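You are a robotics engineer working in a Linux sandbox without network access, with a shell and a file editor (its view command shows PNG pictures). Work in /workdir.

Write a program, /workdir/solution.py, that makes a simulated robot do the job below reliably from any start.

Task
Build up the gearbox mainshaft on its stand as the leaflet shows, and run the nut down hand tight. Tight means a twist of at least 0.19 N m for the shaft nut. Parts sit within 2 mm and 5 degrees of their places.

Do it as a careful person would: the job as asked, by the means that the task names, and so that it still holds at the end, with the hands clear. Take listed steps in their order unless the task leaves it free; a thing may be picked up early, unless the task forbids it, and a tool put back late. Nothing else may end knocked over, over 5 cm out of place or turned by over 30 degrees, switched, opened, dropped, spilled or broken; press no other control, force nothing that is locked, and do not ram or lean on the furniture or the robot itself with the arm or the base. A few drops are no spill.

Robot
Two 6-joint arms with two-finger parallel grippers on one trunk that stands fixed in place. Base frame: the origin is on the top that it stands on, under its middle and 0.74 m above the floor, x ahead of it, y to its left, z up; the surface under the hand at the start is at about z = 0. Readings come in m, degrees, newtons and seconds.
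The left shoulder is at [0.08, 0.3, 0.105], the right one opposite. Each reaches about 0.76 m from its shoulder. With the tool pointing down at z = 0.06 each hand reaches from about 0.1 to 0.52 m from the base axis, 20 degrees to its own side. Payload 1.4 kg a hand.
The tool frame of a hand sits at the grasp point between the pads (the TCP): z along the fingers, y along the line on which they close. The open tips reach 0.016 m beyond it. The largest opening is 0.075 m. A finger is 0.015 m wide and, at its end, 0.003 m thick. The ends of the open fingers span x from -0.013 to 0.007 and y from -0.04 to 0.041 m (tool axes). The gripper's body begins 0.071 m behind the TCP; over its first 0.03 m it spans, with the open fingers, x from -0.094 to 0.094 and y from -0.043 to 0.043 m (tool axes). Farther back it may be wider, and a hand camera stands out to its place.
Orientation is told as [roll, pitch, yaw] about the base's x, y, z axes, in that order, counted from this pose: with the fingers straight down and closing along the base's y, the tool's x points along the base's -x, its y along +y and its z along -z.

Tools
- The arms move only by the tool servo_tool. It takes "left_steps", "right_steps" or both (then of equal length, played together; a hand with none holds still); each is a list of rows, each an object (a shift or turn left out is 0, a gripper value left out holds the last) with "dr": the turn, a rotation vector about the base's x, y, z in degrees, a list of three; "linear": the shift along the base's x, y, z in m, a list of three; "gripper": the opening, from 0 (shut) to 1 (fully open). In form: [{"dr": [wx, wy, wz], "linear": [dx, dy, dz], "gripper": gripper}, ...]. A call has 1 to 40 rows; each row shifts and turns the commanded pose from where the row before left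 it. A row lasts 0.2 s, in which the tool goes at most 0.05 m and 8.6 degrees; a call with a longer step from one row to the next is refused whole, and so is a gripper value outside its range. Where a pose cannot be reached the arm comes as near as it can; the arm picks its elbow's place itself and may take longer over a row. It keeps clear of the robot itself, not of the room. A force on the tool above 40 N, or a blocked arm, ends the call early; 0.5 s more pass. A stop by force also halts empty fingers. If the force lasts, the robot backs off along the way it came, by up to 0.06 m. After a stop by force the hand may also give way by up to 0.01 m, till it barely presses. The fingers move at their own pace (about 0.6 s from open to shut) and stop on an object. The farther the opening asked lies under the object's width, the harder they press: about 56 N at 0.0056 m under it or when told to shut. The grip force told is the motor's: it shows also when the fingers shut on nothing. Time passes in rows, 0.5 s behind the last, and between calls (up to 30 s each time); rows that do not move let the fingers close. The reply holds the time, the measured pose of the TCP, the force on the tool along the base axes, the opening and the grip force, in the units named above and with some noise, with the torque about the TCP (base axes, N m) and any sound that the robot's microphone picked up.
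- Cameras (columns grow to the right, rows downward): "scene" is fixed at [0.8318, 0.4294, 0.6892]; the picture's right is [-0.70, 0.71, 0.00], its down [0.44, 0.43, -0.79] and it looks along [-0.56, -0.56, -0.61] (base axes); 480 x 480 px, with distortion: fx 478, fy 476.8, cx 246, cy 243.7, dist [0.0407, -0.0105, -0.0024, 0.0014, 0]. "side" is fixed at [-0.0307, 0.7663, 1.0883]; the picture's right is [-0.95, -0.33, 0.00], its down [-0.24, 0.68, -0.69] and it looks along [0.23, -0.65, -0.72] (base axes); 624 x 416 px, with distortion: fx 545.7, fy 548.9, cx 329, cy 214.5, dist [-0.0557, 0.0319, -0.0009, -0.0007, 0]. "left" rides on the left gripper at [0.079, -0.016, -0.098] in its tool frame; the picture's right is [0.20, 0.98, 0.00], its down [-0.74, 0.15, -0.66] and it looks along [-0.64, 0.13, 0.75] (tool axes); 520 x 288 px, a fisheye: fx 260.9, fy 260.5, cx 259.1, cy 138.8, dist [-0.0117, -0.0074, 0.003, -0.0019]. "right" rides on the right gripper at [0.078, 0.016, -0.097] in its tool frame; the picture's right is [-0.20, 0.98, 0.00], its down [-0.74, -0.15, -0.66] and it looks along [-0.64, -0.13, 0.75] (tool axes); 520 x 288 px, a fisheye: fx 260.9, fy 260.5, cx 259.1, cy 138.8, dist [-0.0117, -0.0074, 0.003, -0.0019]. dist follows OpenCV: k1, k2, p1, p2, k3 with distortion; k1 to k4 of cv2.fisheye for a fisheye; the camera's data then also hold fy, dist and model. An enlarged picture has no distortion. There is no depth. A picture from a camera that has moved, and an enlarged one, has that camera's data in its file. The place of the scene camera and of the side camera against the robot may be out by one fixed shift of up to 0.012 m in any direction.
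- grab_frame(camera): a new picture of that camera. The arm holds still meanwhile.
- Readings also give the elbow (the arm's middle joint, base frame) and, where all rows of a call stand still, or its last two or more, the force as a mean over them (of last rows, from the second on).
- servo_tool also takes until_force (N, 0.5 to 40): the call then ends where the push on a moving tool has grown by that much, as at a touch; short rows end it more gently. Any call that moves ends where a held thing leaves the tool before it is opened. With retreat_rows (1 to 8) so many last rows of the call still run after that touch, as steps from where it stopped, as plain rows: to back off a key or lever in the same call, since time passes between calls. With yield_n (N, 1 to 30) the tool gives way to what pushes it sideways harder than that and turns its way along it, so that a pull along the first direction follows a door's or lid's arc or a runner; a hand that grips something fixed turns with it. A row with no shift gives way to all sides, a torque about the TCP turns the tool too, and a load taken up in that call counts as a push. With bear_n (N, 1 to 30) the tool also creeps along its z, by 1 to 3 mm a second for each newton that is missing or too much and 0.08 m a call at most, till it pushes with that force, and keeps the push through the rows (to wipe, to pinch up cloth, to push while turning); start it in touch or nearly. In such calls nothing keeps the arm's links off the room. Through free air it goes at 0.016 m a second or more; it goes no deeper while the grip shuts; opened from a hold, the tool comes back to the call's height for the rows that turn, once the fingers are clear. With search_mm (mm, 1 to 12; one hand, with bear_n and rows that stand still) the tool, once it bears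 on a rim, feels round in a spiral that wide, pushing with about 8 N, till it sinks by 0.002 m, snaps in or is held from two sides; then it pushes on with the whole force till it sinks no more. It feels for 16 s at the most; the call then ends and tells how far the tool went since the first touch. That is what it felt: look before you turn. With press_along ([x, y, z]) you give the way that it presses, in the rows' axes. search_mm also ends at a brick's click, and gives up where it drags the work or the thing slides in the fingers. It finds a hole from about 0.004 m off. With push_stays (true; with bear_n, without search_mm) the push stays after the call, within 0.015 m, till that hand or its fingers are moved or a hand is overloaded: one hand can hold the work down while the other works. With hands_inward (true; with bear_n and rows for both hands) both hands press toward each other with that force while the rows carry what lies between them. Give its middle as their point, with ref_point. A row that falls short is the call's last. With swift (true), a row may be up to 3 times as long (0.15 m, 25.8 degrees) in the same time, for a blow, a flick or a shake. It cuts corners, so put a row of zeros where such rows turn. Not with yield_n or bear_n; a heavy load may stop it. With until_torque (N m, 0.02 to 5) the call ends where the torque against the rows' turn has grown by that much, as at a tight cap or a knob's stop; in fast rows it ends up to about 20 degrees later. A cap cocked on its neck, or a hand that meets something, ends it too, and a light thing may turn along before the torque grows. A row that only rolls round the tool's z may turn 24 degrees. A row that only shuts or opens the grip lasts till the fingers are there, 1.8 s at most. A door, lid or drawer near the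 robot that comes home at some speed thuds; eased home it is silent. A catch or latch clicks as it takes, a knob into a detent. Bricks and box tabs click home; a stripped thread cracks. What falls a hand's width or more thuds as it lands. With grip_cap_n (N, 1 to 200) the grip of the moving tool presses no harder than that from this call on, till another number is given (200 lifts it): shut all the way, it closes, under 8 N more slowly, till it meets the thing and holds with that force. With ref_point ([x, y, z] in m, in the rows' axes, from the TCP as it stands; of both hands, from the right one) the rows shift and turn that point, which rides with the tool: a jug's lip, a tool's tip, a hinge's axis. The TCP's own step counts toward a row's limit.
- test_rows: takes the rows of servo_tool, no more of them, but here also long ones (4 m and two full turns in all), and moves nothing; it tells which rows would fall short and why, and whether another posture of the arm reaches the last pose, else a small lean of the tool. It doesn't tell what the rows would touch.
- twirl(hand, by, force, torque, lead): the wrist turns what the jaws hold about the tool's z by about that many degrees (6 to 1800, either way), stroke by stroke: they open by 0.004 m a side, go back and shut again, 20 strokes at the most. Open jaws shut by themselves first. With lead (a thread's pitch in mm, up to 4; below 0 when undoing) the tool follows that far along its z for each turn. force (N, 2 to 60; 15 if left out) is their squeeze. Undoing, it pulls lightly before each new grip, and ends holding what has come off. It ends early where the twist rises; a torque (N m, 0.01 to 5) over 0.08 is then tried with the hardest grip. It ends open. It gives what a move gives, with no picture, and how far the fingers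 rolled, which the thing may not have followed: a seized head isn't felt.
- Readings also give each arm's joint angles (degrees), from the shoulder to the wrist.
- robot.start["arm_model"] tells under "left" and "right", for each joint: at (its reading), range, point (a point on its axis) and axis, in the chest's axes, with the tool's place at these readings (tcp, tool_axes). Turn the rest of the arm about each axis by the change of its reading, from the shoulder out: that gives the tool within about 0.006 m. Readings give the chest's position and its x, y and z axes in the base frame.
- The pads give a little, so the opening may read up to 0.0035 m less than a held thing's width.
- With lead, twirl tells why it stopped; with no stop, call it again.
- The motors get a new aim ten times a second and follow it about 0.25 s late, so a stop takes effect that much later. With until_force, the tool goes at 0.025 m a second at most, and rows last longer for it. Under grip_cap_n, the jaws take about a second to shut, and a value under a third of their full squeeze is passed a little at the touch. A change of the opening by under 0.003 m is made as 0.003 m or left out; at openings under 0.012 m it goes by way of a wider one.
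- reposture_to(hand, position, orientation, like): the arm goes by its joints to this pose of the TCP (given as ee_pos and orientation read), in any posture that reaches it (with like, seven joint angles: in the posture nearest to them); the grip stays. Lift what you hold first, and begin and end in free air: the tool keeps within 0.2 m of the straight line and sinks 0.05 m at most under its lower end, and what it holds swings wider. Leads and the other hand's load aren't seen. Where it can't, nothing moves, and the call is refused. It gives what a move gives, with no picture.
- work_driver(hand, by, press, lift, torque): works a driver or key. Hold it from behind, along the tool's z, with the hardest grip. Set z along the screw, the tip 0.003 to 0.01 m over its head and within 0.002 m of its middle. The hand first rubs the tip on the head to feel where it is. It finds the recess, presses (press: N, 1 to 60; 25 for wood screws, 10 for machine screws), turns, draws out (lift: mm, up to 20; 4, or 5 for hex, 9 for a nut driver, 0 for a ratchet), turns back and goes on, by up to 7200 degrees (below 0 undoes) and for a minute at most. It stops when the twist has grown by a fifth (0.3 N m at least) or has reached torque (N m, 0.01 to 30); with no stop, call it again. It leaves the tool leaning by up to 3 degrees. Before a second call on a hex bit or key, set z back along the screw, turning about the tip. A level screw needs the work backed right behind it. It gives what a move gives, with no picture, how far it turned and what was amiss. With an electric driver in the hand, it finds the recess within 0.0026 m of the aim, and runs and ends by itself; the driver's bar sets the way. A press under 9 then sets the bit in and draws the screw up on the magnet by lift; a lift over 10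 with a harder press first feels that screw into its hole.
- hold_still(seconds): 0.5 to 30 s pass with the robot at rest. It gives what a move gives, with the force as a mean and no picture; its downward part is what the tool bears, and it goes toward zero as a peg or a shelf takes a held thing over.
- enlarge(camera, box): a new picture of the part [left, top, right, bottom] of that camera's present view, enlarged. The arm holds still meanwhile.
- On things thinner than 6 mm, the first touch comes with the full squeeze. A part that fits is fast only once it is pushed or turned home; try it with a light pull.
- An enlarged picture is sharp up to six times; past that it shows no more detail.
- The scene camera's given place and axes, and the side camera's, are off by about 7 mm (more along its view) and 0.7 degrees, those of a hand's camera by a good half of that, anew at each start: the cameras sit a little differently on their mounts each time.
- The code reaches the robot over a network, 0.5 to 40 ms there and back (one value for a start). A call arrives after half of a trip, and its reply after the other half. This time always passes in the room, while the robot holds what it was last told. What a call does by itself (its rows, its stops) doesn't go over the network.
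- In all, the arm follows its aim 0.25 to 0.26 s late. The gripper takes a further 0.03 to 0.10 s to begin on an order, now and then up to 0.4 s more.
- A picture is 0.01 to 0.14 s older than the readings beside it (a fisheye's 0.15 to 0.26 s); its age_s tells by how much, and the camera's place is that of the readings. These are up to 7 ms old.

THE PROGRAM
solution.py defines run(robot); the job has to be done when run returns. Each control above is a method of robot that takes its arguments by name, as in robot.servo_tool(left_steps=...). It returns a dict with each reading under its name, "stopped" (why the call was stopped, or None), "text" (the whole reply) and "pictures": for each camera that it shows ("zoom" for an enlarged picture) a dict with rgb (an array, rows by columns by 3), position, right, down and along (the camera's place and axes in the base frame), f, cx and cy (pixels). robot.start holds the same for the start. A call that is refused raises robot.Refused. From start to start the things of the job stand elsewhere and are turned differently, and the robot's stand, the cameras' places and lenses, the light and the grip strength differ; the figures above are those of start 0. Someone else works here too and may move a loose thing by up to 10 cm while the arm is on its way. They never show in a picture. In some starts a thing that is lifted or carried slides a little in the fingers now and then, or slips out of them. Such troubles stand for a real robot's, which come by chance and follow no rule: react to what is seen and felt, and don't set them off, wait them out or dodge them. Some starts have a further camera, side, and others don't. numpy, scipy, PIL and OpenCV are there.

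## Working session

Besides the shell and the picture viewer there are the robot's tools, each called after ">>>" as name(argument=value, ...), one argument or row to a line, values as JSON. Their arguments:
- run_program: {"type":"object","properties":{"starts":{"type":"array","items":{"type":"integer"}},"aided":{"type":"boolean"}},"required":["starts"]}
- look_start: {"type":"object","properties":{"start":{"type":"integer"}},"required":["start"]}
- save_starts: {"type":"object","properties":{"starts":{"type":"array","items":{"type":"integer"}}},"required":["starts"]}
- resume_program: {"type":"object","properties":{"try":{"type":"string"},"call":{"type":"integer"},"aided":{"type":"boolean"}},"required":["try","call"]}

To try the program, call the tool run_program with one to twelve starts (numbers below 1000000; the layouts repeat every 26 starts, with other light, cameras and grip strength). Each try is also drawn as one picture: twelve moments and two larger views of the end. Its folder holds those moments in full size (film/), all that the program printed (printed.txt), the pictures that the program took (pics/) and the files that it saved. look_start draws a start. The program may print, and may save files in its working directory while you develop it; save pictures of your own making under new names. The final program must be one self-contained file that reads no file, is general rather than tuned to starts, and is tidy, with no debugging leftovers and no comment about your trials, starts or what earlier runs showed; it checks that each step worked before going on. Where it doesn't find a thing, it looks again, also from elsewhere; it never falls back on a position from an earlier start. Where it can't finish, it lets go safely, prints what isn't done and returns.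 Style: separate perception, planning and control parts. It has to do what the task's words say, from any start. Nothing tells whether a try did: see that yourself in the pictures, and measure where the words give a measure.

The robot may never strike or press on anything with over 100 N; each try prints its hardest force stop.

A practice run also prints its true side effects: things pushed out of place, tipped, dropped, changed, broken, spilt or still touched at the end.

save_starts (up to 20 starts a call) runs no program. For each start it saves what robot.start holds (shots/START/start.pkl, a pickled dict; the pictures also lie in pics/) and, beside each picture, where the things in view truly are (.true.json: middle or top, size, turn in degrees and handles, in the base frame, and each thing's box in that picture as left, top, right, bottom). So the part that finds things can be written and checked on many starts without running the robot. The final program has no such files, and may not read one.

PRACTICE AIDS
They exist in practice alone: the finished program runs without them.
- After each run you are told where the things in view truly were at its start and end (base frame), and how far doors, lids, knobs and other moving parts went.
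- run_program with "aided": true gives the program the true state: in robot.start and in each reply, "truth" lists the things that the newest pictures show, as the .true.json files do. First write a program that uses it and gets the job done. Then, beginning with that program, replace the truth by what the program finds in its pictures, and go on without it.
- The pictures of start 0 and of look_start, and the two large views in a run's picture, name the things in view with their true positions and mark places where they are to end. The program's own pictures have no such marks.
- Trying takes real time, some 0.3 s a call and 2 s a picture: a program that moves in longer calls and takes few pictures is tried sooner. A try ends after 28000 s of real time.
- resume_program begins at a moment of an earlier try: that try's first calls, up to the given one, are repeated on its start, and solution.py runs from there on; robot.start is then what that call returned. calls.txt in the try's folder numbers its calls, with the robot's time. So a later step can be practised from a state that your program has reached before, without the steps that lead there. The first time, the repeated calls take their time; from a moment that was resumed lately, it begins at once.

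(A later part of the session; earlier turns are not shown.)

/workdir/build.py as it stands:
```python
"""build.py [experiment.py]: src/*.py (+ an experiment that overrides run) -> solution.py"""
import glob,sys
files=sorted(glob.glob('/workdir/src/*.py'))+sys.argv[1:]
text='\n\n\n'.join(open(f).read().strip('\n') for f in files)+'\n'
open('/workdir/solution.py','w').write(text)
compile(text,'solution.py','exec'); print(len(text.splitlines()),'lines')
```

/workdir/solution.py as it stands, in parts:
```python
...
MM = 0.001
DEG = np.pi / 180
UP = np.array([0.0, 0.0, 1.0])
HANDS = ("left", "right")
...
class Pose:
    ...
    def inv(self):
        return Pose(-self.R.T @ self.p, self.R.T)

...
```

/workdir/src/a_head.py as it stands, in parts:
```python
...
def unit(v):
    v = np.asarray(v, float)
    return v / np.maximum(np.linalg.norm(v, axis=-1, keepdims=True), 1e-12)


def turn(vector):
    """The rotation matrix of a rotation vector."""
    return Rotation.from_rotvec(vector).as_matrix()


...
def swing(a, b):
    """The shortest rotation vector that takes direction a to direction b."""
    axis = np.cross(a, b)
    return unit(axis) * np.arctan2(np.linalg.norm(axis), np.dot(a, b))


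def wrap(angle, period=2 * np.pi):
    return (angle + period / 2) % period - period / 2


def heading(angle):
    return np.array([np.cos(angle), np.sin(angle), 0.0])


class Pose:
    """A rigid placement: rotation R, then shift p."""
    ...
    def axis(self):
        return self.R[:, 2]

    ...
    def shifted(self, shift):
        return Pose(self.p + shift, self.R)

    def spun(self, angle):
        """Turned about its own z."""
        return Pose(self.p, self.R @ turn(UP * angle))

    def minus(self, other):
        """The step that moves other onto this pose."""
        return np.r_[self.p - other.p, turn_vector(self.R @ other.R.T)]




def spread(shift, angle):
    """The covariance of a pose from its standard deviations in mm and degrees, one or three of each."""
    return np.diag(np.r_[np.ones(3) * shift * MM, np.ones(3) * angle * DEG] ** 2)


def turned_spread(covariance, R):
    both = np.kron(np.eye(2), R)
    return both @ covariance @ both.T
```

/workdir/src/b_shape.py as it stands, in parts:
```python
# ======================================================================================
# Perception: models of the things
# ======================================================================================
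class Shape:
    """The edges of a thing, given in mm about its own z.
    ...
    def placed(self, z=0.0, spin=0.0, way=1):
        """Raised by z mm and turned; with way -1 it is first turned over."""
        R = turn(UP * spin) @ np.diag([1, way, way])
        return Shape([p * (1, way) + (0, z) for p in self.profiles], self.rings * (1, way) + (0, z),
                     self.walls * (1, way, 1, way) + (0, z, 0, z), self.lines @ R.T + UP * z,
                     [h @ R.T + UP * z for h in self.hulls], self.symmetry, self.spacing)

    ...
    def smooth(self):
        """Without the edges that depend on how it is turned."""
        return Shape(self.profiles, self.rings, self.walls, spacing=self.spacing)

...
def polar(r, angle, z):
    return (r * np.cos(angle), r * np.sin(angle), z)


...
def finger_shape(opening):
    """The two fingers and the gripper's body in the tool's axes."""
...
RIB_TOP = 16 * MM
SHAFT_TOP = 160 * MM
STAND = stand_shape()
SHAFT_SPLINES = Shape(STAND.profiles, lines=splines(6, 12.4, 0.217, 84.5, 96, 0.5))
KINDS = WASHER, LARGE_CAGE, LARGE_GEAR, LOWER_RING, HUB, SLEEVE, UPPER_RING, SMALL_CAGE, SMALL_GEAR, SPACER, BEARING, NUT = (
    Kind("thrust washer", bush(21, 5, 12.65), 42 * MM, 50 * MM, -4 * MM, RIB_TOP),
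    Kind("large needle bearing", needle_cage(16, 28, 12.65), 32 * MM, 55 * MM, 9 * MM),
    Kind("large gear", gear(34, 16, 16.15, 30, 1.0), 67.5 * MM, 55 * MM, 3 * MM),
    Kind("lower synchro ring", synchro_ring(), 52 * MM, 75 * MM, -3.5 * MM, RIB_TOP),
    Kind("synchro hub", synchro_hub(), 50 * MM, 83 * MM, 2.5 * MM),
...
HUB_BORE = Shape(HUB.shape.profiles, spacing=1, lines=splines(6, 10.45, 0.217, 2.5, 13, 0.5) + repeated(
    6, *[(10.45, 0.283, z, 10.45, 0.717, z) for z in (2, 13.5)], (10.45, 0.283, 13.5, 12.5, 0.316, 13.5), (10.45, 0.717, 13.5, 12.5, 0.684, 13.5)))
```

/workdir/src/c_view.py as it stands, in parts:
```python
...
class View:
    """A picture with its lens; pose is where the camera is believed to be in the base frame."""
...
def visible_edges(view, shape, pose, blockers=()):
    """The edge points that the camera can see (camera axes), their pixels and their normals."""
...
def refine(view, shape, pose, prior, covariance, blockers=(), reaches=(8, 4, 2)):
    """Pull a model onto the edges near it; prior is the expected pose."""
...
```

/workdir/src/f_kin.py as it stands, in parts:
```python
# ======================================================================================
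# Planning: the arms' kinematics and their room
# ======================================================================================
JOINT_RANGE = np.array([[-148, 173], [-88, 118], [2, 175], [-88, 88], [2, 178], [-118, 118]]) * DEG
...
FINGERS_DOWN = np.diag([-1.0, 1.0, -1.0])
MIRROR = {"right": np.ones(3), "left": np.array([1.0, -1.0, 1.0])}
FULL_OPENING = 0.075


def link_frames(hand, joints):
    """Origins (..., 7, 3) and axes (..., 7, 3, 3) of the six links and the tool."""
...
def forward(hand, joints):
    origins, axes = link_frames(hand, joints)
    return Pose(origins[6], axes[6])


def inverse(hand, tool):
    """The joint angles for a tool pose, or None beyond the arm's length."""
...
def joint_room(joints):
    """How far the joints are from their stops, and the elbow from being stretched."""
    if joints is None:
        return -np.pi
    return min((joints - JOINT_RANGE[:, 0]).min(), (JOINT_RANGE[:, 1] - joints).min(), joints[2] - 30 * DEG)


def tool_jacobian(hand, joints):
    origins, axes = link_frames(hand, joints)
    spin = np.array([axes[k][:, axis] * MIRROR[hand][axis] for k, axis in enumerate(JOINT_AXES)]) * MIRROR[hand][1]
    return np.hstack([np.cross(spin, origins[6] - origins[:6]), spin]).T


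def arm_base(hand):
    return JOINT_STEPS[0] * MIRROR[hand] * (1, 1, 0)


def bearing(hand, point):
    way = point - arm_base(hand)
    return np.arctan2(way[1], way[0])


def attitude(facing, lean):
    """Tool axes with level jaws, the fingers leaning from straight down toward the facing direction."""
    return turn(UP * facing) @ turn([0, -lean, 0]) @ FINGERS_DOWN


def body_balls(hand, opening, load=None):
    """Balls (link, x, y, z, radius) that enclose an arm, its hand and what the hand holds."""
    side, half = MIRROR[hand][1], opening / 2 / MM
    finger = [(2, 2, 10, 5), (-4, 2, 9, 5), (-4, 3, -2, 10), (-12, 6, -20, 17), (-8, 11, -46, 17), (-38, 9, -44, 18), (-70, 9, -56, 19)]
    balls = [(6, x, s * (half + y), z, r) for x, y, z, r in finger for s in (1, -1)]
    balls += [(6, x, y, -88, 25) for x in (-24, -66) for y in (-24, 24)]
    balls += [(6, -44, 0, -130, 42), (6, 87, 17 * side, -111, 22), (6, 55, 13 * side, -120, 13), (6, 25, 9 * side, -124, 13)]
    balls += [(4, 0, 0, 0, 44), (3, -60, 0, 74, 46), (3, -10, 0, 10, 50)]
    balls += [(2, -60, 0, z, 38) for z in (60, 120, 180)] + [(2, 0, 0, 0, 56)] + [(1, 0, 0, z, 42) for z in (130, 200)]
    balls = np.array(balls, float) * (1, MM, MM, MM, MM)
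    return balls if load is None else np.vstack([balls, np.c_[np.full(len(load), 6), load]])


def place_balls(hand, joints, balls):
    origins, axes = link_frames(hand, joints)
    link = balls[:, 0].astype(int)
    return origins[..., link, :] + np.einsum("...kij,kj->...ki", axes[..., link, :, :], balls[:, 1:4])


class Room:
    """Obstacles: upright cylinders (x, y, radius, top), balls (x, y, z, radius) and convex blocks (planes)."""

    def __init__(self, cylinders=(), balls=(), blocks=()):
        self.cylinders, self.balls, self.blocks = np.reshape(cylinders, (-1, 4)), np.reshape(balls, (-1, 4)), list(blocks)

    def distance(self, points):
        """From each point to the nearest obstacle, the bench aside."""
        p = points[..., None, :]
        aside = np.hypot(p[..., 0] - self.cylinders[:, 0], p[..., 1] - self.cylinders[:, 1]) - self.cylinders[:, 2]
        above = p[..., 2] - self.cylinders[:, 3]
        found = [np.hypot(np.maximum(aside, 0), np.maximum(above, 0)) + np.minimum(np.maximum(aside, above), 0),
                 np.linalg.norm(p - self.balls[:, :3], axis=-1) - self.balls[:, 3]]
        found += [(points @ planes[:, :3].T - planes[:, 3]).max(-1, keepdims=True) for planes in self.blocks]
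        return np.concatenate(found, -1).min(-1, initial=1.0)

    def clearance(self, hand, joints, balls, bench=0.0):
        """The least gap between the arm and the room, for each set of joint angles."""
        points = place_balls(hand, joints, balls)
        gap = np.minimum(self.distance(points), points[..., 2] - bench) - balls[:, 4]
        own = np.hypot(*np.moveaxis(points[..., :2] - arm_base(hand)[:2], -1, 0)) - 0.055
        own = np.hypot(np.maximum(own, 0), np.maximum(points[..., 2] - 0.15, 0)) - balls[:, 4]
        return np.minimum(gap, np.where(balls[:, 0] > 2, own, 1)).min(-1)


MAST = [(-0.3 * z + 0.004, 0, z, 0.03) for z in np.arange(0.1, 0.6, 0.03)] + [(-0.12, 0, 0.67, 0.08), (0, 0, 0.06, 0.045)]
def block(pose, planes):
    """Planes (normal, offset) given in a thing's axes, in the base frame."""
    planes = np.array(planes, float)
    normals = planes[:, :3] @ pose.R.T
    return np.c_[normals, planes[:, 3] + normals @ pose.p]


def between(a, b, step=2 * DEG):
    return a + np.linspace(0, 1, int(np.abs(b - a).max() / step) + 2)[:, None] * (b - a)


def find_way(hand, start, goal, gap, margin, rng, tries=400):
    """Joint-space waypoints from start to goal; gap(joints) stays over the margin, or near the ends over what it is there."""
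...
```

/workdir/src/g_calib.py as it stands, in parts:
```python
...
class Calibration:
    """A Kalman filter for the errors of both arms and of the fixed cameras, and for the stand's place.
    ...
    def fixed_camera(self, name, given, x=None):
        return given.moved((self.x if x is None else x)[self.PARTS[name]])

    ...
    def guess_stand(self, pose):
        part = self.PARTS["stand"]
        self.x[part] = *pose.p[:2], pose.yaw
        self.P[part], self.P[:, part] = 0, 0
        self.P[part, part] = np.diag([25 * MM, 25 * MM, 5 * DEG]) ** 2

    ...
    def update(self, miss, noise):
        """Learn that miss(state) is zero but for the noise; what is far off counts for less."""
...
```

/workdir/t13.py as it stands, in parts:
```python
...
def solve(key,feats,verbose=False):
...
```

```bash
cd /workdir && python3 - <<'EOF'
import os
k=open('src/f_kin.py').read()
a=k.index('class Room:')
kin=k[:a].replace("# Planning: the arms' kinematics and their room","# The robot's build")
kin=kin.replace("FULL_OPENING = 0.075\n","""FULL_OPENING = 0.075
FINGER_BALLS = 14
""")
kin=kin.replace("def body_balls(",'''def camera_mount(hand):
    """Where the hand's camera should sit, in the tool's axes."""
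    s = MIRROR[hand][1]
    axes = np.array([[-s * 0.2030, 0.9792, 0], [-0.7378, -s * 0.1530, -0.6574], [-0.6438, -s * 0.1335, 0.7535]]).T
    return Pose([0.0786, s * 0.01635, -0.0985], Rotation.from_matrix(axes).as_matrix())


def body_balls(''')
open('src/b_kin.py','w').write(kin)
open('src/h_room.py','w').write('''# ======================================================================================
# Planning: the room and the ways through it
# ======================================================================================
'''+k[a:])
os.remove('src/f_kin.py'); os.rename('src/c_view.py','src/d_view.py'); os.rename('src/b_shape.py','src/c_shape.py'); os.rename('src/g_calib.py','src/e_calib.py'); os.remove('src/h_arm.py')
s=open('src/h_room.py').read()
s=s.replace('''    def clearance(self, hand, joints, balls, bench=0.0):
        """The least gap between the arm and the room, for each set of joint angles."""
        points = place_balls(hand, joints, balls)
        gap = np.minimum(self.distance(points), points[..., 2] - bench) - balls[:, 4]
''','''    def gaps(self, hand, joints, balls):
        """The gap between each ball of an arm and the room, for each set of joint angles."""
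        points = place_balls(hand, joints, balls)
        gap = np.minimum(self.distance(points), points[..., 2] + 0.012 * (np.arange(len(balls)) < FINGER_BALLS)) - balls[:, 4]
''').replace("return np.minimum(gap, np.where(balls[:, 0] > 2, own, 1)).min(-1)","return np.minimum(gap, np.where(balls[:, 0] > 2, own, 1))")
open('src/h_room.py','w').write(s)
EOF
cat > src/g_eyes.py <<'EOF'
# ======================================================================================
# Perception: looking and measuring
# ======================================================================================
def outline(pose, radius, low, high):
    """Points round an upright cylinder about a pose."""
    return pose([polar(radius, a, z) for a in np.arange(8) * np.pi / 4 for z in (low, high)])


class Eyes:
    """Takes pictures, measures things in them, and keeps the calibration up to date."""

    def __init__(self, rig, arms, calibration):
        self.rig, self.arms, self.calibration = rig, arms, calibration
        self.lenses = {name: View(picture) for name, picture in rig.robot.start["pictures"].items()}
        self.mounts = {hand: camera_mount(hand) for hand in HANDS}

    def camera(self, name):
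        """The camera's present pose as a function of the calibration's state."""
        if name not in HANDS:
            return lambda x=None: self.calibration.fixed_camera(name, self.lenses[name].pose, x)
        joints, mount = self.arms[name].joints, self.mounts[name]
        return lambda x=None: self.calibration.tool(name, joints, x) @ mount

    def picture(self, name, box=None):
        if box is None:
            view = View(self.rig.call("grab_frame", camera=name)["pictures"][name])
        else:
            view = View(self.rig.call("enlarge", camera=name, box=[int(round(edge)) for edge in box])["pictures"]["zoom"])
        view.camera = self.camera(name)
        view.blockers = [(finger_shape(self.arms[name].width), self.mounts[name].inv)] if name in HANDS else []
        return view

    def close_up(self, name, points, border=8):
        """An enlarged picture of these points."""
        lens = self.lenses[name]
        pixels = lens.pixels(self.camera(name)().inv(points))
        low, high = (np.clip(corner, 0, lens.size) for corner in (pixels.min(0) - border, pixels.max(0) + border))
        half = np.clip((high - low).max() / 2, 36, lens.size.min() / 2)
        middle = np.clip((low + high) / 2, half, lens.size - half)
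        return self.picture(name, [*(middle - half), *(middle + half)])

    def find_mount(self, hand):
        """Tell from the fingers how the camera sits on the hand; returns how well they matched."""
        view = self.picture(hand, (130, 50, 390, 288))
        fit = locate(view, finger_shape(self.arms[hand].width), camera_mount(hand).inv, spread(np.array([3, 3, 4.5]), 0.3))
        if fit.score > 0.5:
            self.mounts[hand] = fit.pose.inv
        return fit.score

    def measure(self, view, shape, place, doubt, blockers=(), spin_known=False):
        """Fit a thing expected at place(state), give or take the doubt."""
        camera = view.camera()
        prior = camera.inv @ place(None)
        doubt = doubt + Calibration.NOISE + self.calibration.doubt(lambda x: (view.camera(x) @ prior).minus(place(x)))
        blockers = view.blockers + [(other, camera.inv @ pose) for other, pose in blockers]
        return locate(view, shape, prior, turned_spread(doubt, camera.R.T), blockers, spin_known)

    def learn(self, view, fit, place, doubt):
        """Improve the calibration by a fit of a thing that is at place(state), give or take the doubt."""
        noise = turned_spread(np.linalg.inv(fit.information + np.linalg.inv(spread(100, 30))), view.camera().R)
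        return self.calibration.update(lambda x: (view.camera(x) @ fit.pose).minus(place(x)), noise + Calibration.NOISE + doubt)

    def loose_part(self, view, kind, pose, doubt, blockers=()):
        """The pose of a part that lies flat near this pose, as seen from where the camera is believed to be, and the match."""
        fit = self.measure(view, kind.shape, lambda x: pose, spread(np.array([doubt / MM, doubt / MM, 0.3]), 0.15), blockers)
        if fit.score > GOOD_MATCH:
            seen = view.camera() @ fit.pose
            self.learn(view, fit, lambda x: Pose((*seen.p[:2], pose.p[2]), turn(UP * seen.yaw)), spread(np.array([100, 100, 0.3]), np.array([0.2, 0.2, 30])))
        return view.camera() @ fit.pose, fit.score

    def stand(self, view, stack, blockers=()):
        """The pose of the stand with what is on it, as seen from where the camera is believed to be, and the match."""
        fit = self.measure(view, stack, self.calibration.stand, np.zeros((6, 6)), blockers, True)
        if fit.score <= GOOD_MATCH:
            return self.calibration.stand(), fit.score
        self.learn(view, fit, self.calibration.stand, np.zeros((6, 6)))
        return view.camera() @ fit.pose, fit.score

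    def held_part(self, view, hand, kind, hold, shift, tilt, blockers=()):
        """A part's pose in the tool's axes, and the match; it is expected at hold, give or take shift (mm) and tilt (degrees)."""
        mount, camera = self.mounts[hand], view.camera()
        doubt = turned_spread(spread(np.array([shift, 0.7, shift]), np.array([1.0, tilt, 1.0])), mount.R.T)
        blockers = view.blockers + [(other, camera.inv @ pose) for other, pose in blockers]
        fit = locate(view, kind.shape, mount.inv @ hold, doubt, blockers, False)
        return mount @ fit.pose, fit.score


GOOD_MATCH = 0.3


def best_phase(view, shape, pose, angles, blockers=()):
    """Of the pose turned by each angle, the one at which these edges match best, and by how much it leads."""
    local = view.camera().inv
    blockers = view.blockers + [(other, local @ place) for other, place in blockers]
    scores = np.array([refine(view, shape, local @ pose.spun(a), local @ pose.spun(a), spread(0.15, 0.2), blockers, (3,)).score for a in angles])
    return pose.spun(angles[scores.argmax()]), np.diff(np.sort(scores))[-1]
EOF
cat > src/i_plan.py <<'EOF'
# ======================================================================================
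# Planning: what is on the bench, and how to take each part and bring it to the shaft
# ======================================================================================
TIP_DROP = 16.5 * MM
PAD_MIDDLE = 8.5 * MM
JOINT_SPARE = 5 * DEG
LEAFLET_PLANES = [(1, 0, 0, 0.21), (-1, 0, 0, 0.21), (0, 1, 0, 0.1), (0, 0, 1, 0.267), (0, -0.875, 0.484, 0.0844)]


def slab(x, y, top):
    return [(1, 0, 0, x), (-1, 0, 0, x), (0, 1, 0, y), (0, -1, 0, y), (0, 0, 1, top)]


@dataclass(eq=False)
class Part:
    """What is known of a part: the pose of its underside while it lies loose, and how far that may be off."""
    kind: Kind
    pose: Pose = None
    doubt: float = 0.01
    fitted: bool = False
    spin: float = 0.0


class Bench:
    """All that is known of the things."""

    def __init__(self, calibration):
        self.calibration = calibration
        self.parts = {kind: Part(kind) for kind in KINDS}
        self.leaflet = self.board = None
        self.stack = STAND

    @property
    def stand(self):
        return self.calibration.stand()

    def loose(self):
        return [part for part in self.parts.values() if part.pose is not None and not part.fitted]

    def fit(self, part):
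        part.fitted = True
        self.stack = self.stack + part.kind.shape.smooth.placed(part.kind.seat / MM)

    def room(self, balls=(), without=None, shaft=True):
        x, y, _ = self.stand.p
        cylinders = [(*part.pose.p[:2], part.kind.shape.radius, part.pose.p[2] + part.kind.height) for part in self.loose() if part is not without]
        cylinders += [(x, y, 0.036, 0.033)] + [(*arm_base(hand)[:2], 0.05, 0.02) for hand in HANDS]
        if shaft:
            cylinders += [(x, y, 0.019, 0.05), (x, y, 0.012, SHAFT_TOP)]
            cylinders += [(x, y, kind.shape.radius, kind.seat + kind.height) for kind, part in self.parts.items() if part.fitted]
        blocks = [block(self.stand, slab(0.06, 0.06, 0.015))]
        if self.leaflet:
            blocks.append(block(self.leaflet, LEAFLET_PLANES))
        if self.board:
            blocks += [block(self.board, slab(0.125, 0.033, 0.008)), block(self.board, slab(0.12, 0.008, RIB_TOP))]
        return Room(cylinders, np.vstack([MAST, np.reshape(balls, (-1, 4))]), blocks)


def grasp_pose(kind, place, facing, lean):
    """The tool pose that takes a part whose underside is at this place."""
    return Pose(place + UP * (kind.tips + TIP_DROP) - heading(facing) * PAD_MIDDLE * np.sin(lean), attitude(facing, lean))


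def grasp_opening(kind):
    return min(2 * kind.shape.radius + 0.016, FULL_OPENING)


def load_balls(kind, hold):
    """Balls in the tool's axes that roughly fill a held part."""
    size = max(kind.height / 2 + 2 * MM, kind.shape.radius / 3)
    rim = max(kind.shape.radius - size + 2 * MM, 0)
    return np.c_[hold([polar(rim * (k < 6), k * np.pi / 3, kind.height / 2) for k in range(7)]), np.full(7, size)]


def on_shaft(tool, hold, stand, height, spin=0.0):
    """The tool pose near this one that puts the held part on the shaft's axis, its underside at this height."""
    R = turn(stand.axis * spin) @ turn(swing(tool.R @ hold.axis, stand.axis)) @ tool.R
    return Pose(stand(UP * height) - R @ hold.p, R)


def lowest_height(hold):
    """How far down the shaft a held part can be brought before the gripper's body meets the shaft's end."""
    cosine = -hold.axis[2]
    return SHAFT_TOP + 3 * MM - (71 * MM + hold.p[2] - 7 * MM * np.sqrt(1 - cosine ** 2)) / cosine


def view_pose(hand, target, distance, elevation, facing, off_axis=28 * DEG):
    """The tool pose from which the camera sees the target so far from the line of the fingers."""
    R = attitude(facing, np.pi / 2 - elevation - off_axis)
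    eye = target - distance * (heading(facing) * np.cos(elevation) - UP * np.sin(elevation))
    return Pose(eye - R @ camera_mount(hand).p, R)


@dataclass
class Grasp:
    hand: str
    facing: float
    lean: float
    cost: float


class Planner:
    """Chooses hands, grasps and ways."""
    LEANS = np.arange(0, 41, 5) * DEG

    def __init__(self, bench, arms):
        self.bench, self.arms, self.rng = bench, arms, np.random.default_rng(0)

    def room(self, hand, **options):
        """The room of one arm, with the other arm in it."""
        other = self.arms[HANDS[hand == "left"]]
        balls = body_balls(other.hand, FULL_OPENING)
        pedestal = [(*arm_base(other.hand)[:2], z, 0.06) for z in (0.04, 0.11)]
        return self.bench.room(np.vstack([np.c_[place_balls(other.hand, inverse(other.hand, other.pose), balls), balls[:, 4]], pedestal]), **options)

    def spare(self, hand, poses):
        """How far the joints stay from their stops at these poses."""
        return min(joint_room(self.bench.calibration.joints(hand, pose)) for pose in poses)

    def gaps(self, hand, poses, room, opening=FULL_OPENING):
        """The least gap of the fingers and of the rest of the arm at these poses, or None if one is out of reach."""
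        joints = [inverse(hand, pose) for pose in poses]
        if any(q is None for q in joints) or self.spare(hand, poses) < JOINT_SPARE:
            return None
        gaps = room.gaps(hand, np.array(joints), body_balls(hand, opening))
        return gaps[:, :FINGER_BALLS].min(), gaps[:, FINGER_BALLS:].min()

    def first_free(self, hand, poses, margin=0.025):
        room = self.room(hand)
        return next((pose for pose in poses if min(self.gaps(hand, [pose], room) or [0]) > margin), None)

    def way(self, hand, goal, load=None, without=None):
        """Joint angles to be read along a free way to the goal."""
        arm, room = self.arms[hand], self.room(hand, without=without)
        balls, end = body_balls(hand, arm.width, load), inverse(hand, goal)
        for margin in (0.03, 0.018, 0.01):
            way = None if end is None else find_way(hand, inverse(hand, arm.pose), end, lambda q: room.gaps(hand, q, balls).min(-1), margin, self.rng)
            way = way and [self.bench.calibration.joints(hand, forward(hand, q)) for q in way[1:]]
            if way and min(map(joint_room, way)) > -DEG:
                return way
        raise Trouble(f"the {hand} arm finds no free way")

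    def grasps(self, hand, part, place):
        """For each lean, the best way for a hand to take or set down a part at this place."""
        kind, room, found = part.kind, self.room(hand, without=part), []
        for lean in self.LEANS:
            options = []
            for swerve in np.arange(-100, 101, 10) * DEG:
                facing = bearing(hand, place) + swerve
                askew = abs(wrap(facing - self.bench.board.yaw, np.pi)) if place[2] > RIB_TOP / 2 and self.bench.board else 0
                tool = grasp_pose(kind, place, facing, lean)
                poses = [tool.shifted(-tool.axis * back) for back in (0, 0.025, 0.05)]
                gaps = self.gaps(hand, poses, room, grasp_opening(kind))
                if gaps and gaps[0] > -2 * MM and gaps[1] > 4 * MM and askew < 50 * DEG:
                    cost = (0.3 * swerve ** 2 + 1.5 * askew ** 2 + 2 * max(0, 1 - gaps[0] / 0.008) ** 2 + 3 * max(0, 1 - gaps[1] / 0.025) ** 2
                            + 2 * max(0, 1 - self.spare(hand, poses) / (15 * DEG)) ** 2)
                    options.append(Grasp(hand, facing, lean, cost))
            found += [min(options, key=lambda grasp: grasp.cost)] if options else []
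        return found

    def approach(self, hand, kind, lean, sweep=0.0):
        """The best side from which a hand that leans so brings a part down the shaft, or None; sweep is the turn it needs each way."""
        room, stand, options = self.room(hand, shaft=False), self.bench.stand.p, []
        for swerve in np.arange(-60, 61, 10) * DEG:
            facing = bearing(hand, stand) + swerve
            poses = [grasp_pose(kind, stand + UP * z, facing + a, lean) for z in (max(kind.seat, 0.06), SHAFT_TOP + 0.015) for a in {-sweep, sweep}]
            gaps = self.gaps(hand, poses, room)
            if gaps and min(gaps) > 0.012:
                cost = 0.3 * swerve ** 2 + 3 * max(0, 1 - gaps[1] / 0.035) ** 2 + 3 * max(0, 1 - self.spare(hand, poses) / (18 * DEG)) ** 2
                options.append(Grasp(hand, facing, lean, cost))
        return min(options, key=lambda grasp: grasp.cost, default=None)

    def direct(self, part, place):
        """The best grasp from which the same hand can fit the part, or None."""
        options = []
        for hand in HANDS:
            stretch = 8 * max(0, np.linalg.norm(self.bench.stand.p - arm_base(hand)) - 0.33)
            for grasp in self.grasps(hand, part, place):
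                approach = self.approach(hand, part.kind, grasp.lean, 35 * DEG * (part.kind in (HUB, NUT)))
                if approach:
                    liking = ((grasp.lean - (35 if part.kind is WASHER else 30 if part.kind.seat < 0.07 else 25) * DEG) / (15 * DEG)) ** 2
                    options.append(Grasp(hand, grasp.facing, grasp.lean, grasp.cost + approach.cost + stretch + liking))
        return min(options, key=lambda grasp: grasp.cost, default=None)
EOF
cat > src/j_arm.py <<'EOF'
# ======================================================================================
# Control: the arms
# ======================================================================================
class Trouble(Exception):
    """A step did not work."""


class Rig:
    """The robot and its newest readings."""

    def __init__(self, robot):
        self.robot, self.reading = robot, robot.start

    def call(self, control, **arguments):
        try:
            reply = getattr(self.robot, control)(**arguments)
        except self.robot.Refused as refusal:
            raise Trouble(f"{control} was refused: {refusal}") from None
        if "left_ee_pos" in reply:
            self.reading = reply
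        return reply


def cheapest_step(scaled, error, sense):
    """The joint step that best removes a scaled error, moving few joints and reversing fewer."""
    best, weight = (np.inf, np.zeros(6)), np.linalg.norm(scaled, axis=0)
    for chosen in itertools.product((False, True), repeat=6):
        chosen, step = np.array(chosen), np.zeros(6)
        if chosen.any():
            A = scaled[:, chosen]
            step[chosen] = np.linalg.solve(A.T @ A + np.diag(0.01 * weight[chosen] ** 2), A.T @ error)
            jitter = np.where(np.sign(step) == sense, 0.07, 0.14) * weight * Arm.PLAY * chosen
            best = min(best, (((error - scaled @ step) ** 2).sum() + (jitter ** 2).sum(), step), key=lambda pair: pair[0])
    return best[1]


class Arm:
    """One arm, moved in its joints with the lead that their friction and sag ask for."""
    PLAY = np.array([0.42, 0.95, 1.08, 1.28, 1.18, 0.9]) * DEG
    SAG = np.array([0.0, 0.0, -0.35, 0.1, 0.0, 0.0]) * DEG

    def __init__(self, rig, hand, calibration):
        self.rig, self.hand, self.calibration = rig, hand, calibration
        self.command = self.read_pose
        self.joints = inverse(hand, self.command)
        self.play, self.sag, self.sense = self.PLAY.copy(), self.SAG.copy(), np.zeros(6)

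    def read(self, name):
        return self.rig.reading[f"{self.hand}_{name}"]

    @property
    def read_pose(self):
        return Pose(self.read("ee_pos"), Rotation.from_euler("xyz", self.read("orientation"), degrees=True).as_matrix() @ FINGERS_DOWN)

    @property
    def pose(self):
        """Where the tool is believed truly to be."""
        return self.calibration.tool(self.hand, self.joints)

    @property
    def aim(self):
        return inverse(self.hand, self.command)

    @property
    def width(self):
        return self.read("width")

    def servo(self, rows, **options):
        reply = self.rig.call("servo_tool", **{f"{self.hand}_steps": rows}, **options)
        motors = inverse(self.hand, self.read_pose)
        self.joints = np.clip(self.joints, motors - Calibration.BACKLASH, motors + Calibration.BACKLASH)
        return reply["stopped"] or ("out of reach" if "out of reach" in reply["text"] else None)

    def grip(self, opening, **options):
        self.servo([{"gripper": float(np.clip(opening / FULL_OPENING, 0, 1))}, {"linear": [0, 0, 0]}], **options)

    def rows(self, aims, pace):
        """Rows through these joint aims, and the commanded pose after each."""
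        rows, poses, last = [], [self.command], self.aim
        for aim in aims:
            tools = link_frames(self.hand, between(last, aim))[0][:, 6]
            length = np.linalg.norm(np.diff(tools, axis=0), axis=1).max() * (len(tools) - 1)
            turning = np.linalg.norm(tool_jacobian(self.hand, (last + aim) / 2)[3:] @ (aim - last))
            count = int(max(length / 0.04, turning / (6.5 * DEG), np.abs(aim - last).max() / (7 * DEG)) / pace) + 1
            for k in range(1, count + 1):
                poses.append(forward(self.hand, last + (aim - last) * k / count))
                step = poses[-1].minus(poses[-2])
                rows.append({"linear": step[:3].tolist(), "dr": (step[3:] / DEG).tolist()})
            last = aim
        return rows, poses[1:]

    def run(self, aims, pace=1.0, rest=0, check=False, **options):
        """Play joint aims; returns why the robot stopped, if it did."""
        aims = np.clip(aims, JOINT_RANGE[:, 0] + 0.3 * DEG, JOINT_RANGE[:, 1] - 0.3 * DEG)
        rows, poses = self.rows(aims, pace)
        rows, poses = rows + [{"linear": [0, 0, 0]}] * rest, poses + poses[-1:] * rest
        before = self.joints
        for first in range(0, len(rows), 40):
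            some = rows[first:first + 40]
            if check and "fall short" in self.rig.call("test_rows", **{f"{self.hand}_steps": some})["text"]:
                raise Trouble(f"the {self.hand} arm cannot go that way")
            stop = self.servo(some, **options)
            self.command = self.read_pose if stop else poses[first + len(some) - 1]
            if stop:
                return stop
        moved = self.joints - before
        self.sense = np.where(abs(moved) > 0.15 * DEG, np.sign(moved), self.sense)
        return None

    def learn_friction(self, moving, rate):
        """Update sag and play from how far the joints that just moved trail their aims."""
        miss = np.where(moving, self.aim - self.joints - self.sag - self.play * self.sense, 0)
        self.sag += rate * miss
        self.play = np.clip(self.play + 0.07 * miss * self.sense, 0.5 * self.PLAY, 1.8 * self.PLAY)

    def travel(self, way, pace=1.0):
        """Through free air along joint waypoints."""
        last = way[-1] - ([self.joints] + way)[-2]
        far = abs(last) > 2.5 * DEG
        stop = self.run(way[:-1] + [way[-1] + self.sag + np.where(far, 0.8, 0.5) * self.play * np.sign(last)], pace, rest=1, check=True)
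        if stop:
            raise Trouble(f"the {self.hand} arm was stopped on its way ({stop})")
        self.sense = np.where(far, np.sign(last), self.sense)
        self.joints = np.where(far, inverse(self.hand, self.read_pose) - Calibration.BACKLASH * self.sense, self.joints)
        self.learn_friction(far, 0.4)

    def glide(self, poses, free=False, check=True, **options):
        """Along closely spaced true poses, one a row; the first is where the tool should be now. Returns why it stopped, if it did."""
        path = [self.calibration.joints(self.hand, pose) for pose in poses]
        if min(map(joint_room, path)) < -2 * DEG:
            raise Trouble(f"the {self.hand} arm cannot reach so far")
        path = np.array(path)
        steps = np.diff(path, axis=0)
        drive = np.tanh(steps / (0.1 * np.abs(steps).max(1, keepdims=True) + 1e-9))
        aims = path[1:] + self.sag + self.play * drive
        stop = self.run([path[0] + self.sag + 0.8 * self.play * drive[0], *aims], rest=1, check=check, **options)
        moving = (abs(drive[-1]) > 0.9) & (abs(path[-1] - path[0]) > DEG)
        if free and not stop:
            self.sense = np.where(moving, np.sign(drive[-1]), self.sense)
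            self.learn_friction(moving, 0.4)
        return stop

    def line(self, goal, step=6 * MM, start=None, **options):
        """Straight to a true pose."""
        start = start or self.pose
        change = goal.minus(start)
        count = int(max(np.linalg.norm(change[:3]), np.linalg.norm(change[3:]) * 0.1) / step) + 1
        return self.glide([start.moved(change * k / count) for k in range(count + 1)], **options)

    def settle(self, pose, point=(0, 0, 0), across=0.6 * MM, along=1.2 * MM, angle=0.6 * DEG, rounds=10):
        """Creep through free air until a point of the tool is this near to where it is at the true pose, and its axes within the angle."""
        goal = self.calibration.joints(self.hand, pose)
        if joint_room(goal) < -2 * DEG:
            raise Trouble(f"the {self.hand} arm cannot reach so far")
        jacobian = tool_jacobian(self.hand, goal)
        jacobian[:3] += np.cross(jacobian[3:].T, pose.R @ point).T
        scaled = jacobian / np.array([across, across, along, angle, angle, angle])[:, None]
        stuck = np.zeros(6)
        for k in range(rounds + 1):
            now = self.joints
            error = scaled @ (goal - now)
            good = max(np.linalg.norm(error[:3]), np.linalg.norm(error[3:])) < 1 + 0.15 * max(0, k - 4)
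            if good or k == rounds:
                return good
            step = cheapest_step(scaled, error, self.sense)
            sense = np.sign(step)
            onward = self.aim + 0.85 * step + sense * stuck
            back = now + self.sag + 0.8 * self.play * sense + 0.7 * step
            aim = np.where((sense == self.sense) | (sense * (back - onward) < 0), onward, back)
            if self.run([np.where(sense == 0, self.aim, aim)]):
                return False
            self.sense = np.where(sense == 0, self.sense, sense)
            moved = (self.joints - now) * sense
            stuck = np.where((sense != 0) & (moved < 0.3 * abs(step)), 0.1 * self.PLAY, 0)
            self.learn_friction((sense != 0) & (moved > 0.15 * DEG), 0.25)
EOF
cat > src/k_job.py <<'EOF'
# ======================================================================================
# Control: the job
# ======================================================================================
ENTRIES = {WASHER: 99 * MM, LARGE_CAGE: 99 * MM, LARGE_GEAR: 83 * MM, LOWER_RING: 83 * MM, HUB: 99 * MM, SLEEVE: 99 * MM,
           UPPER_RING: 101.5 * MM, SMALL_GEAR: 125 * MM}
LET_GO = {LOWER_RING: 1.5 * MM, UPPER_RING: 2.5 * MM}


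class Fitter:
    def __init__(self, robot):
        self.rig, self.calibration = Rig(robot), Calibration()
        self.arms = {hand: Arm(self.rig, hand, self.calibration) for hand in HANDS}
        self.eyes = Eyes(self.rig, self.arms, self.calibration)
        self.bench = Bench(self.calibration)
        self.planner = Planner(self.bench, self.arms)
        self.part = self.hold = None

    def go(self, hand, pose, pace=1.0):
        load = load_balls(self.part.kind, self.hold) if self.part else None
        self.arms[hand].travel(self.planner.way(hand, pose, load, self.part), pace)

    def park(self, hand):
        out = -0.9 * MIRROR[hand][1]
        pose = Pose(arm_base(hand) + heading(out) * 0.27 + UP * 0.2, attitude(out, 25 * DEG))
        if np.linalg.norm(self.arms[hand].pose.p - pose.p) > 0.03:
            self.go(hand, pose)

    def study_stand(self, hand):
        for swerve in np.array([0, 35, -35]) * DEG:
            middle = self.bench.stand(UP * 0.07)
            pose = self.planner.first_free(hand, (view_pose(hand, middle, distance, elevation * DEG, bearing(hand, middle) + swerve * share, 32 * DEG)
                                                  for share in (1, 0.5) for distance in (0.24, 0.28, 0.33) for elevation in (35, 25, 45)), 0.04)
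            if pose:
                self.go(hand, pose)
                view = self.eyes.close_up(hand, np.vstack([outline(self.bench.stand, 0.085, 0, 0.01), self.bench.stand([UP * SHAFT_TOP])]), 16)
                stand, match = self.eyes.stand(view, STAND)
                if match > GOOD_MATCH:
                    turned, lead = best_phase(view, SHAFT_SPLINES, stand, (0, np.pi / 2))
                    self.spline_votes += lead * np.cos(2 * (turned.yaw - stand.yaw))

    def see_part(self, hand, part):
        view = self.eyes.close_up(hand, outline(part.pose, part.kind.shape.radius + 2 * part.doubt, 0, part.kind.height))
        pose, match = self.eyes.loose_part(view, part.kind, part.pose, part.doubt)
        if match <= GOOD_MATCH:
            raise Trouble(f"the {part.kind.name} is not where it was")
        part.pose, part.doubt = Pose((*pose.p[:2], part.pose.p[2]), turn(UP * pose.yaw)), 1.5 * MM
        return view, pose

    def pick(self, part, grasp):
        arm, kind = self.arms[grasp.hand], part.kind
        self.park(HANDS[arm.hand == "left"])
        arm.grip(grasp_opening(kind))
        tool = grasp_pose(kind, part.pose.p, grasp.facing, grasp.lean)
        self.go(arm.hand, tool.shifted(-tool.axis * 0.06))
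        view, pose = self.see_part(arm.hand, part)
        if kind is HUB:
            pose, lead = best_phase(view, HUB_BORE, pose, np.array([0, 20, 40]) * DEG)
        facing = grasp.facing
        if kind is NUT:
            facing += wrap(pose.yaw - facing, np.pi / 3)
        turned = pose
        tool = grasp_pose(kind, pose.p, facing, grasp.lean)
        near = tool.shifted(-tool.axis * (kind.height - kind.tips + 6 * MM) / np.cos(grasp.lean))
        arm.line(near, free=True)
        view, pose = self.see_part(arm.hand, part)
        tool = grasp_pose(kind, pose.p, facing, grasp.lean)
        near = tool.shifted(-tool.axis * (kind.height - kind.tips + 4 * MM) / np.cos(grasp.lean))
        arm.settle(near, across=1.2 * MM, along=2 * MM, angle=DEG)
        arm.line(tool.shifted(UP * 1.5 * MM), 4 * MM, free=True)
        arm.settle(tool, (0, 0, PAD_MIDDLE), 0.9 * MM, 0.7 * MM, 0.7 * DEG)
        if kind is HUB:
            pose = pose.spun(np.round((pose.inv @ turned).yaw / (20 * DEG)) * 20 * DEG)
        hold = arm.pose.inv @ pose
        hold.p[1] = 0
        arm.grip(0)
        if abs(arm.width - kind.width + 1.5 * MM) > 3.5 * MM:
            raise Trouble(f"the fingers did not close on the {kind.name}")
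        self.part, self.hold = part, hold
        arm.line(arm.pose.shifted(UP * 0.035), free=True)
        self.see_held(arm, self.eyes.close_up(arm.hand, self.held_outline(arm)), 2.5, 3)

    def held_outline(self, arm):
        return outline(arm.pose @ self.hold, self.part.kind.shape.radius + 2 * MM, -3 * MM, self.part.kind.height + 2 * MM)

    def see_held(self, arm, view, shift, tilt, blockers=()):
        kind = self.part.kind
        hold, match = self.eyes.held_part(view, arm.hand, kind, self.hold, shift, tilt, blockers)
        if match <= 0.8 * GOOD_MATCH:
            raise Trouble(f"the {kind.name} is not seen in the hand")
        pitch = 2 * np.pi / max(kind.shape.symmetry, 1)
        self.hold = hold.spun(np.round((hold.inv @ self.hold).yaw / pitch) * pitch)

    def sight(self, arm, level):
        """Measure the held part and the shaft in one picture; level is the height of what the part meets next."""
        stand = self.bench.stand
        points = np.vstack([self.held_outline(arm), outline(stand, 0.02, level - 0.035, level)])
        view = self.eyes.close_up(arm.hand, points)
        self.see_held(arm, view, 2, 2, [(self.bench.stack, stand)])
        return self.eyes.stand(view, self.bench.stack, [(self.part.kind.shape, arm.pose @ self.hold)])[0]

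    def height(self, arm, stand):
        return stand.inv((arm.pose @ self.hold).p)[2]

    def mating_turn(self, arm, stand):
        """The least turn about the shaft that puts the held part's splines into the gaps."""
        yaw = (stand.inv @ arm.pose @ self.hold).yaw
        if self.part.kind is HUB:
            return wrap(30 * DEG * (self.spline_votes > 0) - yaw, 60 * DEG)
        if self.part.kind is SLEEVE:
            return wrap(30 * DEG * (self.spline_votes > 0) + 10 * DEG - yaw, 20 * DEG)
        return 0.0

    def line_up(self, arm, level, across):
        """Bring the held part onto the shaft's axis, just over this level."""
        for _ in range(3):
            stand = self.sight(arm, level)
            goal = on_shaft(arm.pose, self.hold, stand, level + 3 * MM, self.mating_turn(arm, stand))
            change = goal.minus(arm.pose)
            if max(np.linalg.norm(change[:3]) / (6 * MM), np.linalg.norm(change[3:]) / (3 * DEG)) > 1:
                arm.line(goal.shifted(UP * MM), 4 * MM, free=True)
            arm.settle(goal, self.hold.p, across)
            if np.linalg.norm(change[:2]) < 6 * MM and np.linalg.norm(change[3:]) < 5 * DEG:
                break
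        return stand

    def lower(self, arm, stand, height):
        """Down the shaft's axis; returns how far short of the height the part stays."""
        start, top = arm.pose, self.height(arm, stand)
        levels = np.linspace(top, height, int((top - height) / 0.014) + 2)
        for upper, under in zip(levels, levels[1:]):
            stop = arm.line(start.shifted(stand.axis * (under - top)), 2.5 * MM, start.shifted(stand.axis * (upper - top)))
            if stop or self.height(arm, stand) > under + 4 * MM:
                break
        return self.height(arm, stand) - height

    def thread_on(self, arm):
        kind = self.part.kind
        lean = np.arccos(-self.hold.axis[2])
        approach = self.planner.approach(arm.hand, kind, lean, 35 * DEG * (kind in (HUB, NUT)))
        if approach is None:
            raise Trouble(f"the {kind.name} cannot be brought over the shaft")
        self.go(arm.hand, on_shaft(Pose(R=attitude(approach.facing, lean)), self.hold, self.bench.stand, SHAFT_TOP + 0.014), 0.6)
        stand = self.line_up(arm, SHAFT_TOP, 1.2 * MM if kind in ENTRIES else 0.8 * MM)
        if kind in ENTRIES:
            self.lower(arm, stand, ENTRIES[kind] + 6 * MM)
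            stand = self.line_up(arm, ENTRIES[kind], 0.6 * MM)
        self.lower(arm, stand, max(kind.seat + LET_GO.get(kind, 0.5 * MM), lowest_height(self.hold)))

    def let_go(self, arm):
        arm.grip(grasp_opening(self.part.kind))
        self.part = self.hold = None
        arm.line(arm.pose.shifted(-arm.pose.axis * 0.03 - unit(arm.pose.axis * (1, 1, 0)) * 0.035), 8 * MM, free=True)

    def see_fitted(self, arm, kind):
        """The part's pose on the stand, and the match."""
        view = self.eyes.close_up(arm.hand, outline(self.bench.stand, 0.036, kind.seat - 0.02, kind.seat + kind.height + 0.015))
        seat = self.bench.stand @ Pose(UP * kind.seat)
        stand, _ = self.eyes.stand(view, self.bench.stack, [(kind.shape, seat)])
        local = view.camera().inv
        fit = locate(view, kind.shape, local @ stand @ Pose(UP * (kind.seat + 2 * MM)), turned_spread(spread(np.array([1, 1, 4]), 1.5), local.R),
                     view.blockers + [(self.bench.stack, local @ stand)], False)
        return stand.inv @ view.camera() @ fit.pose, fit.score
EOF
cat > x/debug.py <<'EOF'
import pickle,time
np.set_printoptions(precision=1,suppress=True,linewidth=200)
DBG=dict(n=0,f=None,save=True)
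def say(*a):
    r=DBG['f'].rig; print('%5.0fs #%d'%(r.reading['t'],DBG['n']),*a)
_call=Rig.call
def call(self,control,**kw):
    DBG['n']+=1; r=_call(self,control,**kw)
    if control=='servo_tool' and (r['stopped'] or 'out of reach' in r['text']): say('STOP',r['stopped'],r['text'][:300].split('t:')[0])
    if control=='test_rows' and 'fall short' in r['text']: say('SHORT',r['text'][:300])
    return r
Rig.call=call
_locate=locate
def locate(view,shape,prior,cov,blockers=(),spin_known=True):
    f=_locate(view,shape,prior,cov,blockers,spin_known)
    if DBG['save']:
        if not hasattr(view,'dbg'): view.dbg=np.ascontiguousarray((255*(view.rgb[...,::-1]/255.)**.75).astype(np.uint8)); view.k=0; view.n=DBG['n']
        for u in visible_edges(view,shape,f.pose,blockers)[1]: cv2.circle(view.dbg,tuple(np.round((view.size-1-u if 0 else u)*16).astype(int)),12,[(0,0,255),(0,255,0),(255,0,255)][view.k%3],-1,cv2.LINE_AA,4)
        view.k+=1; view.txt=getattr(view,'txt','%d'%view.n)+' %.2f'%f.score; im=view.dbg[::-1,::-1].copy(); cv2.putText(im,view.txt,(3,30),0,.6,(0,255,255),2)
        cv2.imwrite('o%04d.jpg'%view.n,im,[1,88])
    DBG['fit']=f; return f
def trace(cls,name,fmt):
    g=getattr(cls,name)
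    def w(self,*a,**k):
        n=DBG['n']; r=g(self,*a,**k); t=fmt(self,r,DBG['n']-n,*a,**k)
        if t: say(name,t)
        return r
    setattr(cls,name,w)
def P6(d): return '%s mm %s deg'%(d[:3]/MM,d[3:]/DEG)
NAMES={'thrust washer':WASHER,**{k.name:k for k in KINDS}}
def kind_of(t): return (UPPER_RING if t['tilt']>90 else LOWER_RING) if t['name']=='synchro ring' else NAMES.get(t['name'])
EOF
cat > x/aided.py <<'EOF'
trace(Eyes,'find_mount',lambda s,r,n,h:'%s %.2f'%(h,r))
trace(Eyes,'loose_part',lambda s,r,n,v,k,p,*a:'%s %.2f d=%s tilt %s'%(k.name,r[1],(r[0].p-p.p)/MM,swing(UP,r[0].axis)[:2]/DEG))
trace(Eyes,'stand',lambda s,r,n,*a:'%.2f n=%d local-global top %s tilt %s'%(r[1],DBG['fit'].count,(r[0](UP*.13)-s.calibration.stand()(UP*.13))/MM,swing(UP,r[0].axis)[:2]/DEG))
trace(Eyes,'held_part',lambda s,r,n,v,h,k,hold,*a:'%.2f %s'%(r[1],P6(r[0].minus(hold))))
trace(Arm,'settle',lambda s,r,n,pose,point=(0,0,0),*a,**k:'%s n=%d %s'%(r,n,P6((s.pose@Pose(point)).minus(pose@Pose(point)))))
trace(Arm,'line',lambda s,r,n,pose,*a,**k:'%s F%s'%(P6(s.pose.minus(pose)),np.array(s.read('contact_force'))))
trace(Arm,'grip',lambda s,r,n,o,**k:'%.1f -> %.1f %.0fN'%(o/MM,s.width/MM,s.read('grasp_force')))
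trace(Fitter,'lower',lambda s,r,n,arm,st,h:'to %.1f short %.1f'%(h/MM,r/MM))
trace(Fitter,'see_fitted',lambda s,r,n,arm,k:'%s %.2f %s yaw %.1f'%(k.name,r[1],P6(r[0].minus(Pose(UP*k.seat,turn(UP*r[0].yaw)))),r[0].yaw/DEG))
def setup(robot):
    F=DBG['f']=Fitter(robot); B=F.bench; F.spline_votes=0
    for t in robot.start['truth']:
        k=kind_of(t); P=Pose((*t['centre'][:2],0),turn(UP*t['yaw']*DEG))
        if k: B.parts[k].pose=P.shifted(UP*k.rest); B.parts[k].doubt=.005
        elif t['name']=='leaflet': B.leaflet=P
        else: B.board=P
    w=B.parts[WASHER].pose.p
    F.calibration.guess_stand(Pose((*min({(0.244,0.272):(0.30,0.005),(0.143,0.182):(0.297,-0.098),(0.259,0.209):(0.304,-0.086),(0.238,0.092):(.305,-.2)}.items(),key=lambda kv:np.hypot(kv[0][0]-w[0],kv[0][1]-w[1]))[1],0)))
    for h in HANDS: F.eyes.find_mount(h)
    for h in HANDS: F.park(h)
    for h in HANDS: F.study_stand(h); F.park(h)
    say('votes',F.spline_votes,B.stand.p/MM)
    return F
def checkpoint(F,name):
    st=dict(x=F.calibration.x,P=F.calibration.P,mounts={h:(m.p,m.R) for h,m in F.eyes.mounts.items()},votes=F.spline_votes,n=DBG['n'],
        arms={h:(a.command.p,a.command.R,a.joints,a.play,a.sag,a.sense) for h,a in F.arms.items()})
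    pickle.dump(st,open('cp_%s.pkl'%name,'wb'))
def run(robot):
    F=setup(robot)
    for kind in KINDS[:NPARTS]:
        part=F.bench.parts[kind]; g=F.planner.direct(part,part.pose.p)
        say('=====',kind.name,g and (g.hand,round((g.facing-bearing(g.hand,part.pose.p))/DEG),round(g.lean/DEG),round(g.cost,1)))
        arm=F.arms[g.hand]; F.pick(part,g); F.thread_on(arm); F.let_go(arm); F.see_fitted(arm,kind); F.bench.fit(part)
NPARTS=4
EOF
python3 build.py x/debug.py x/aided.py
```

```text
1533 lines
```

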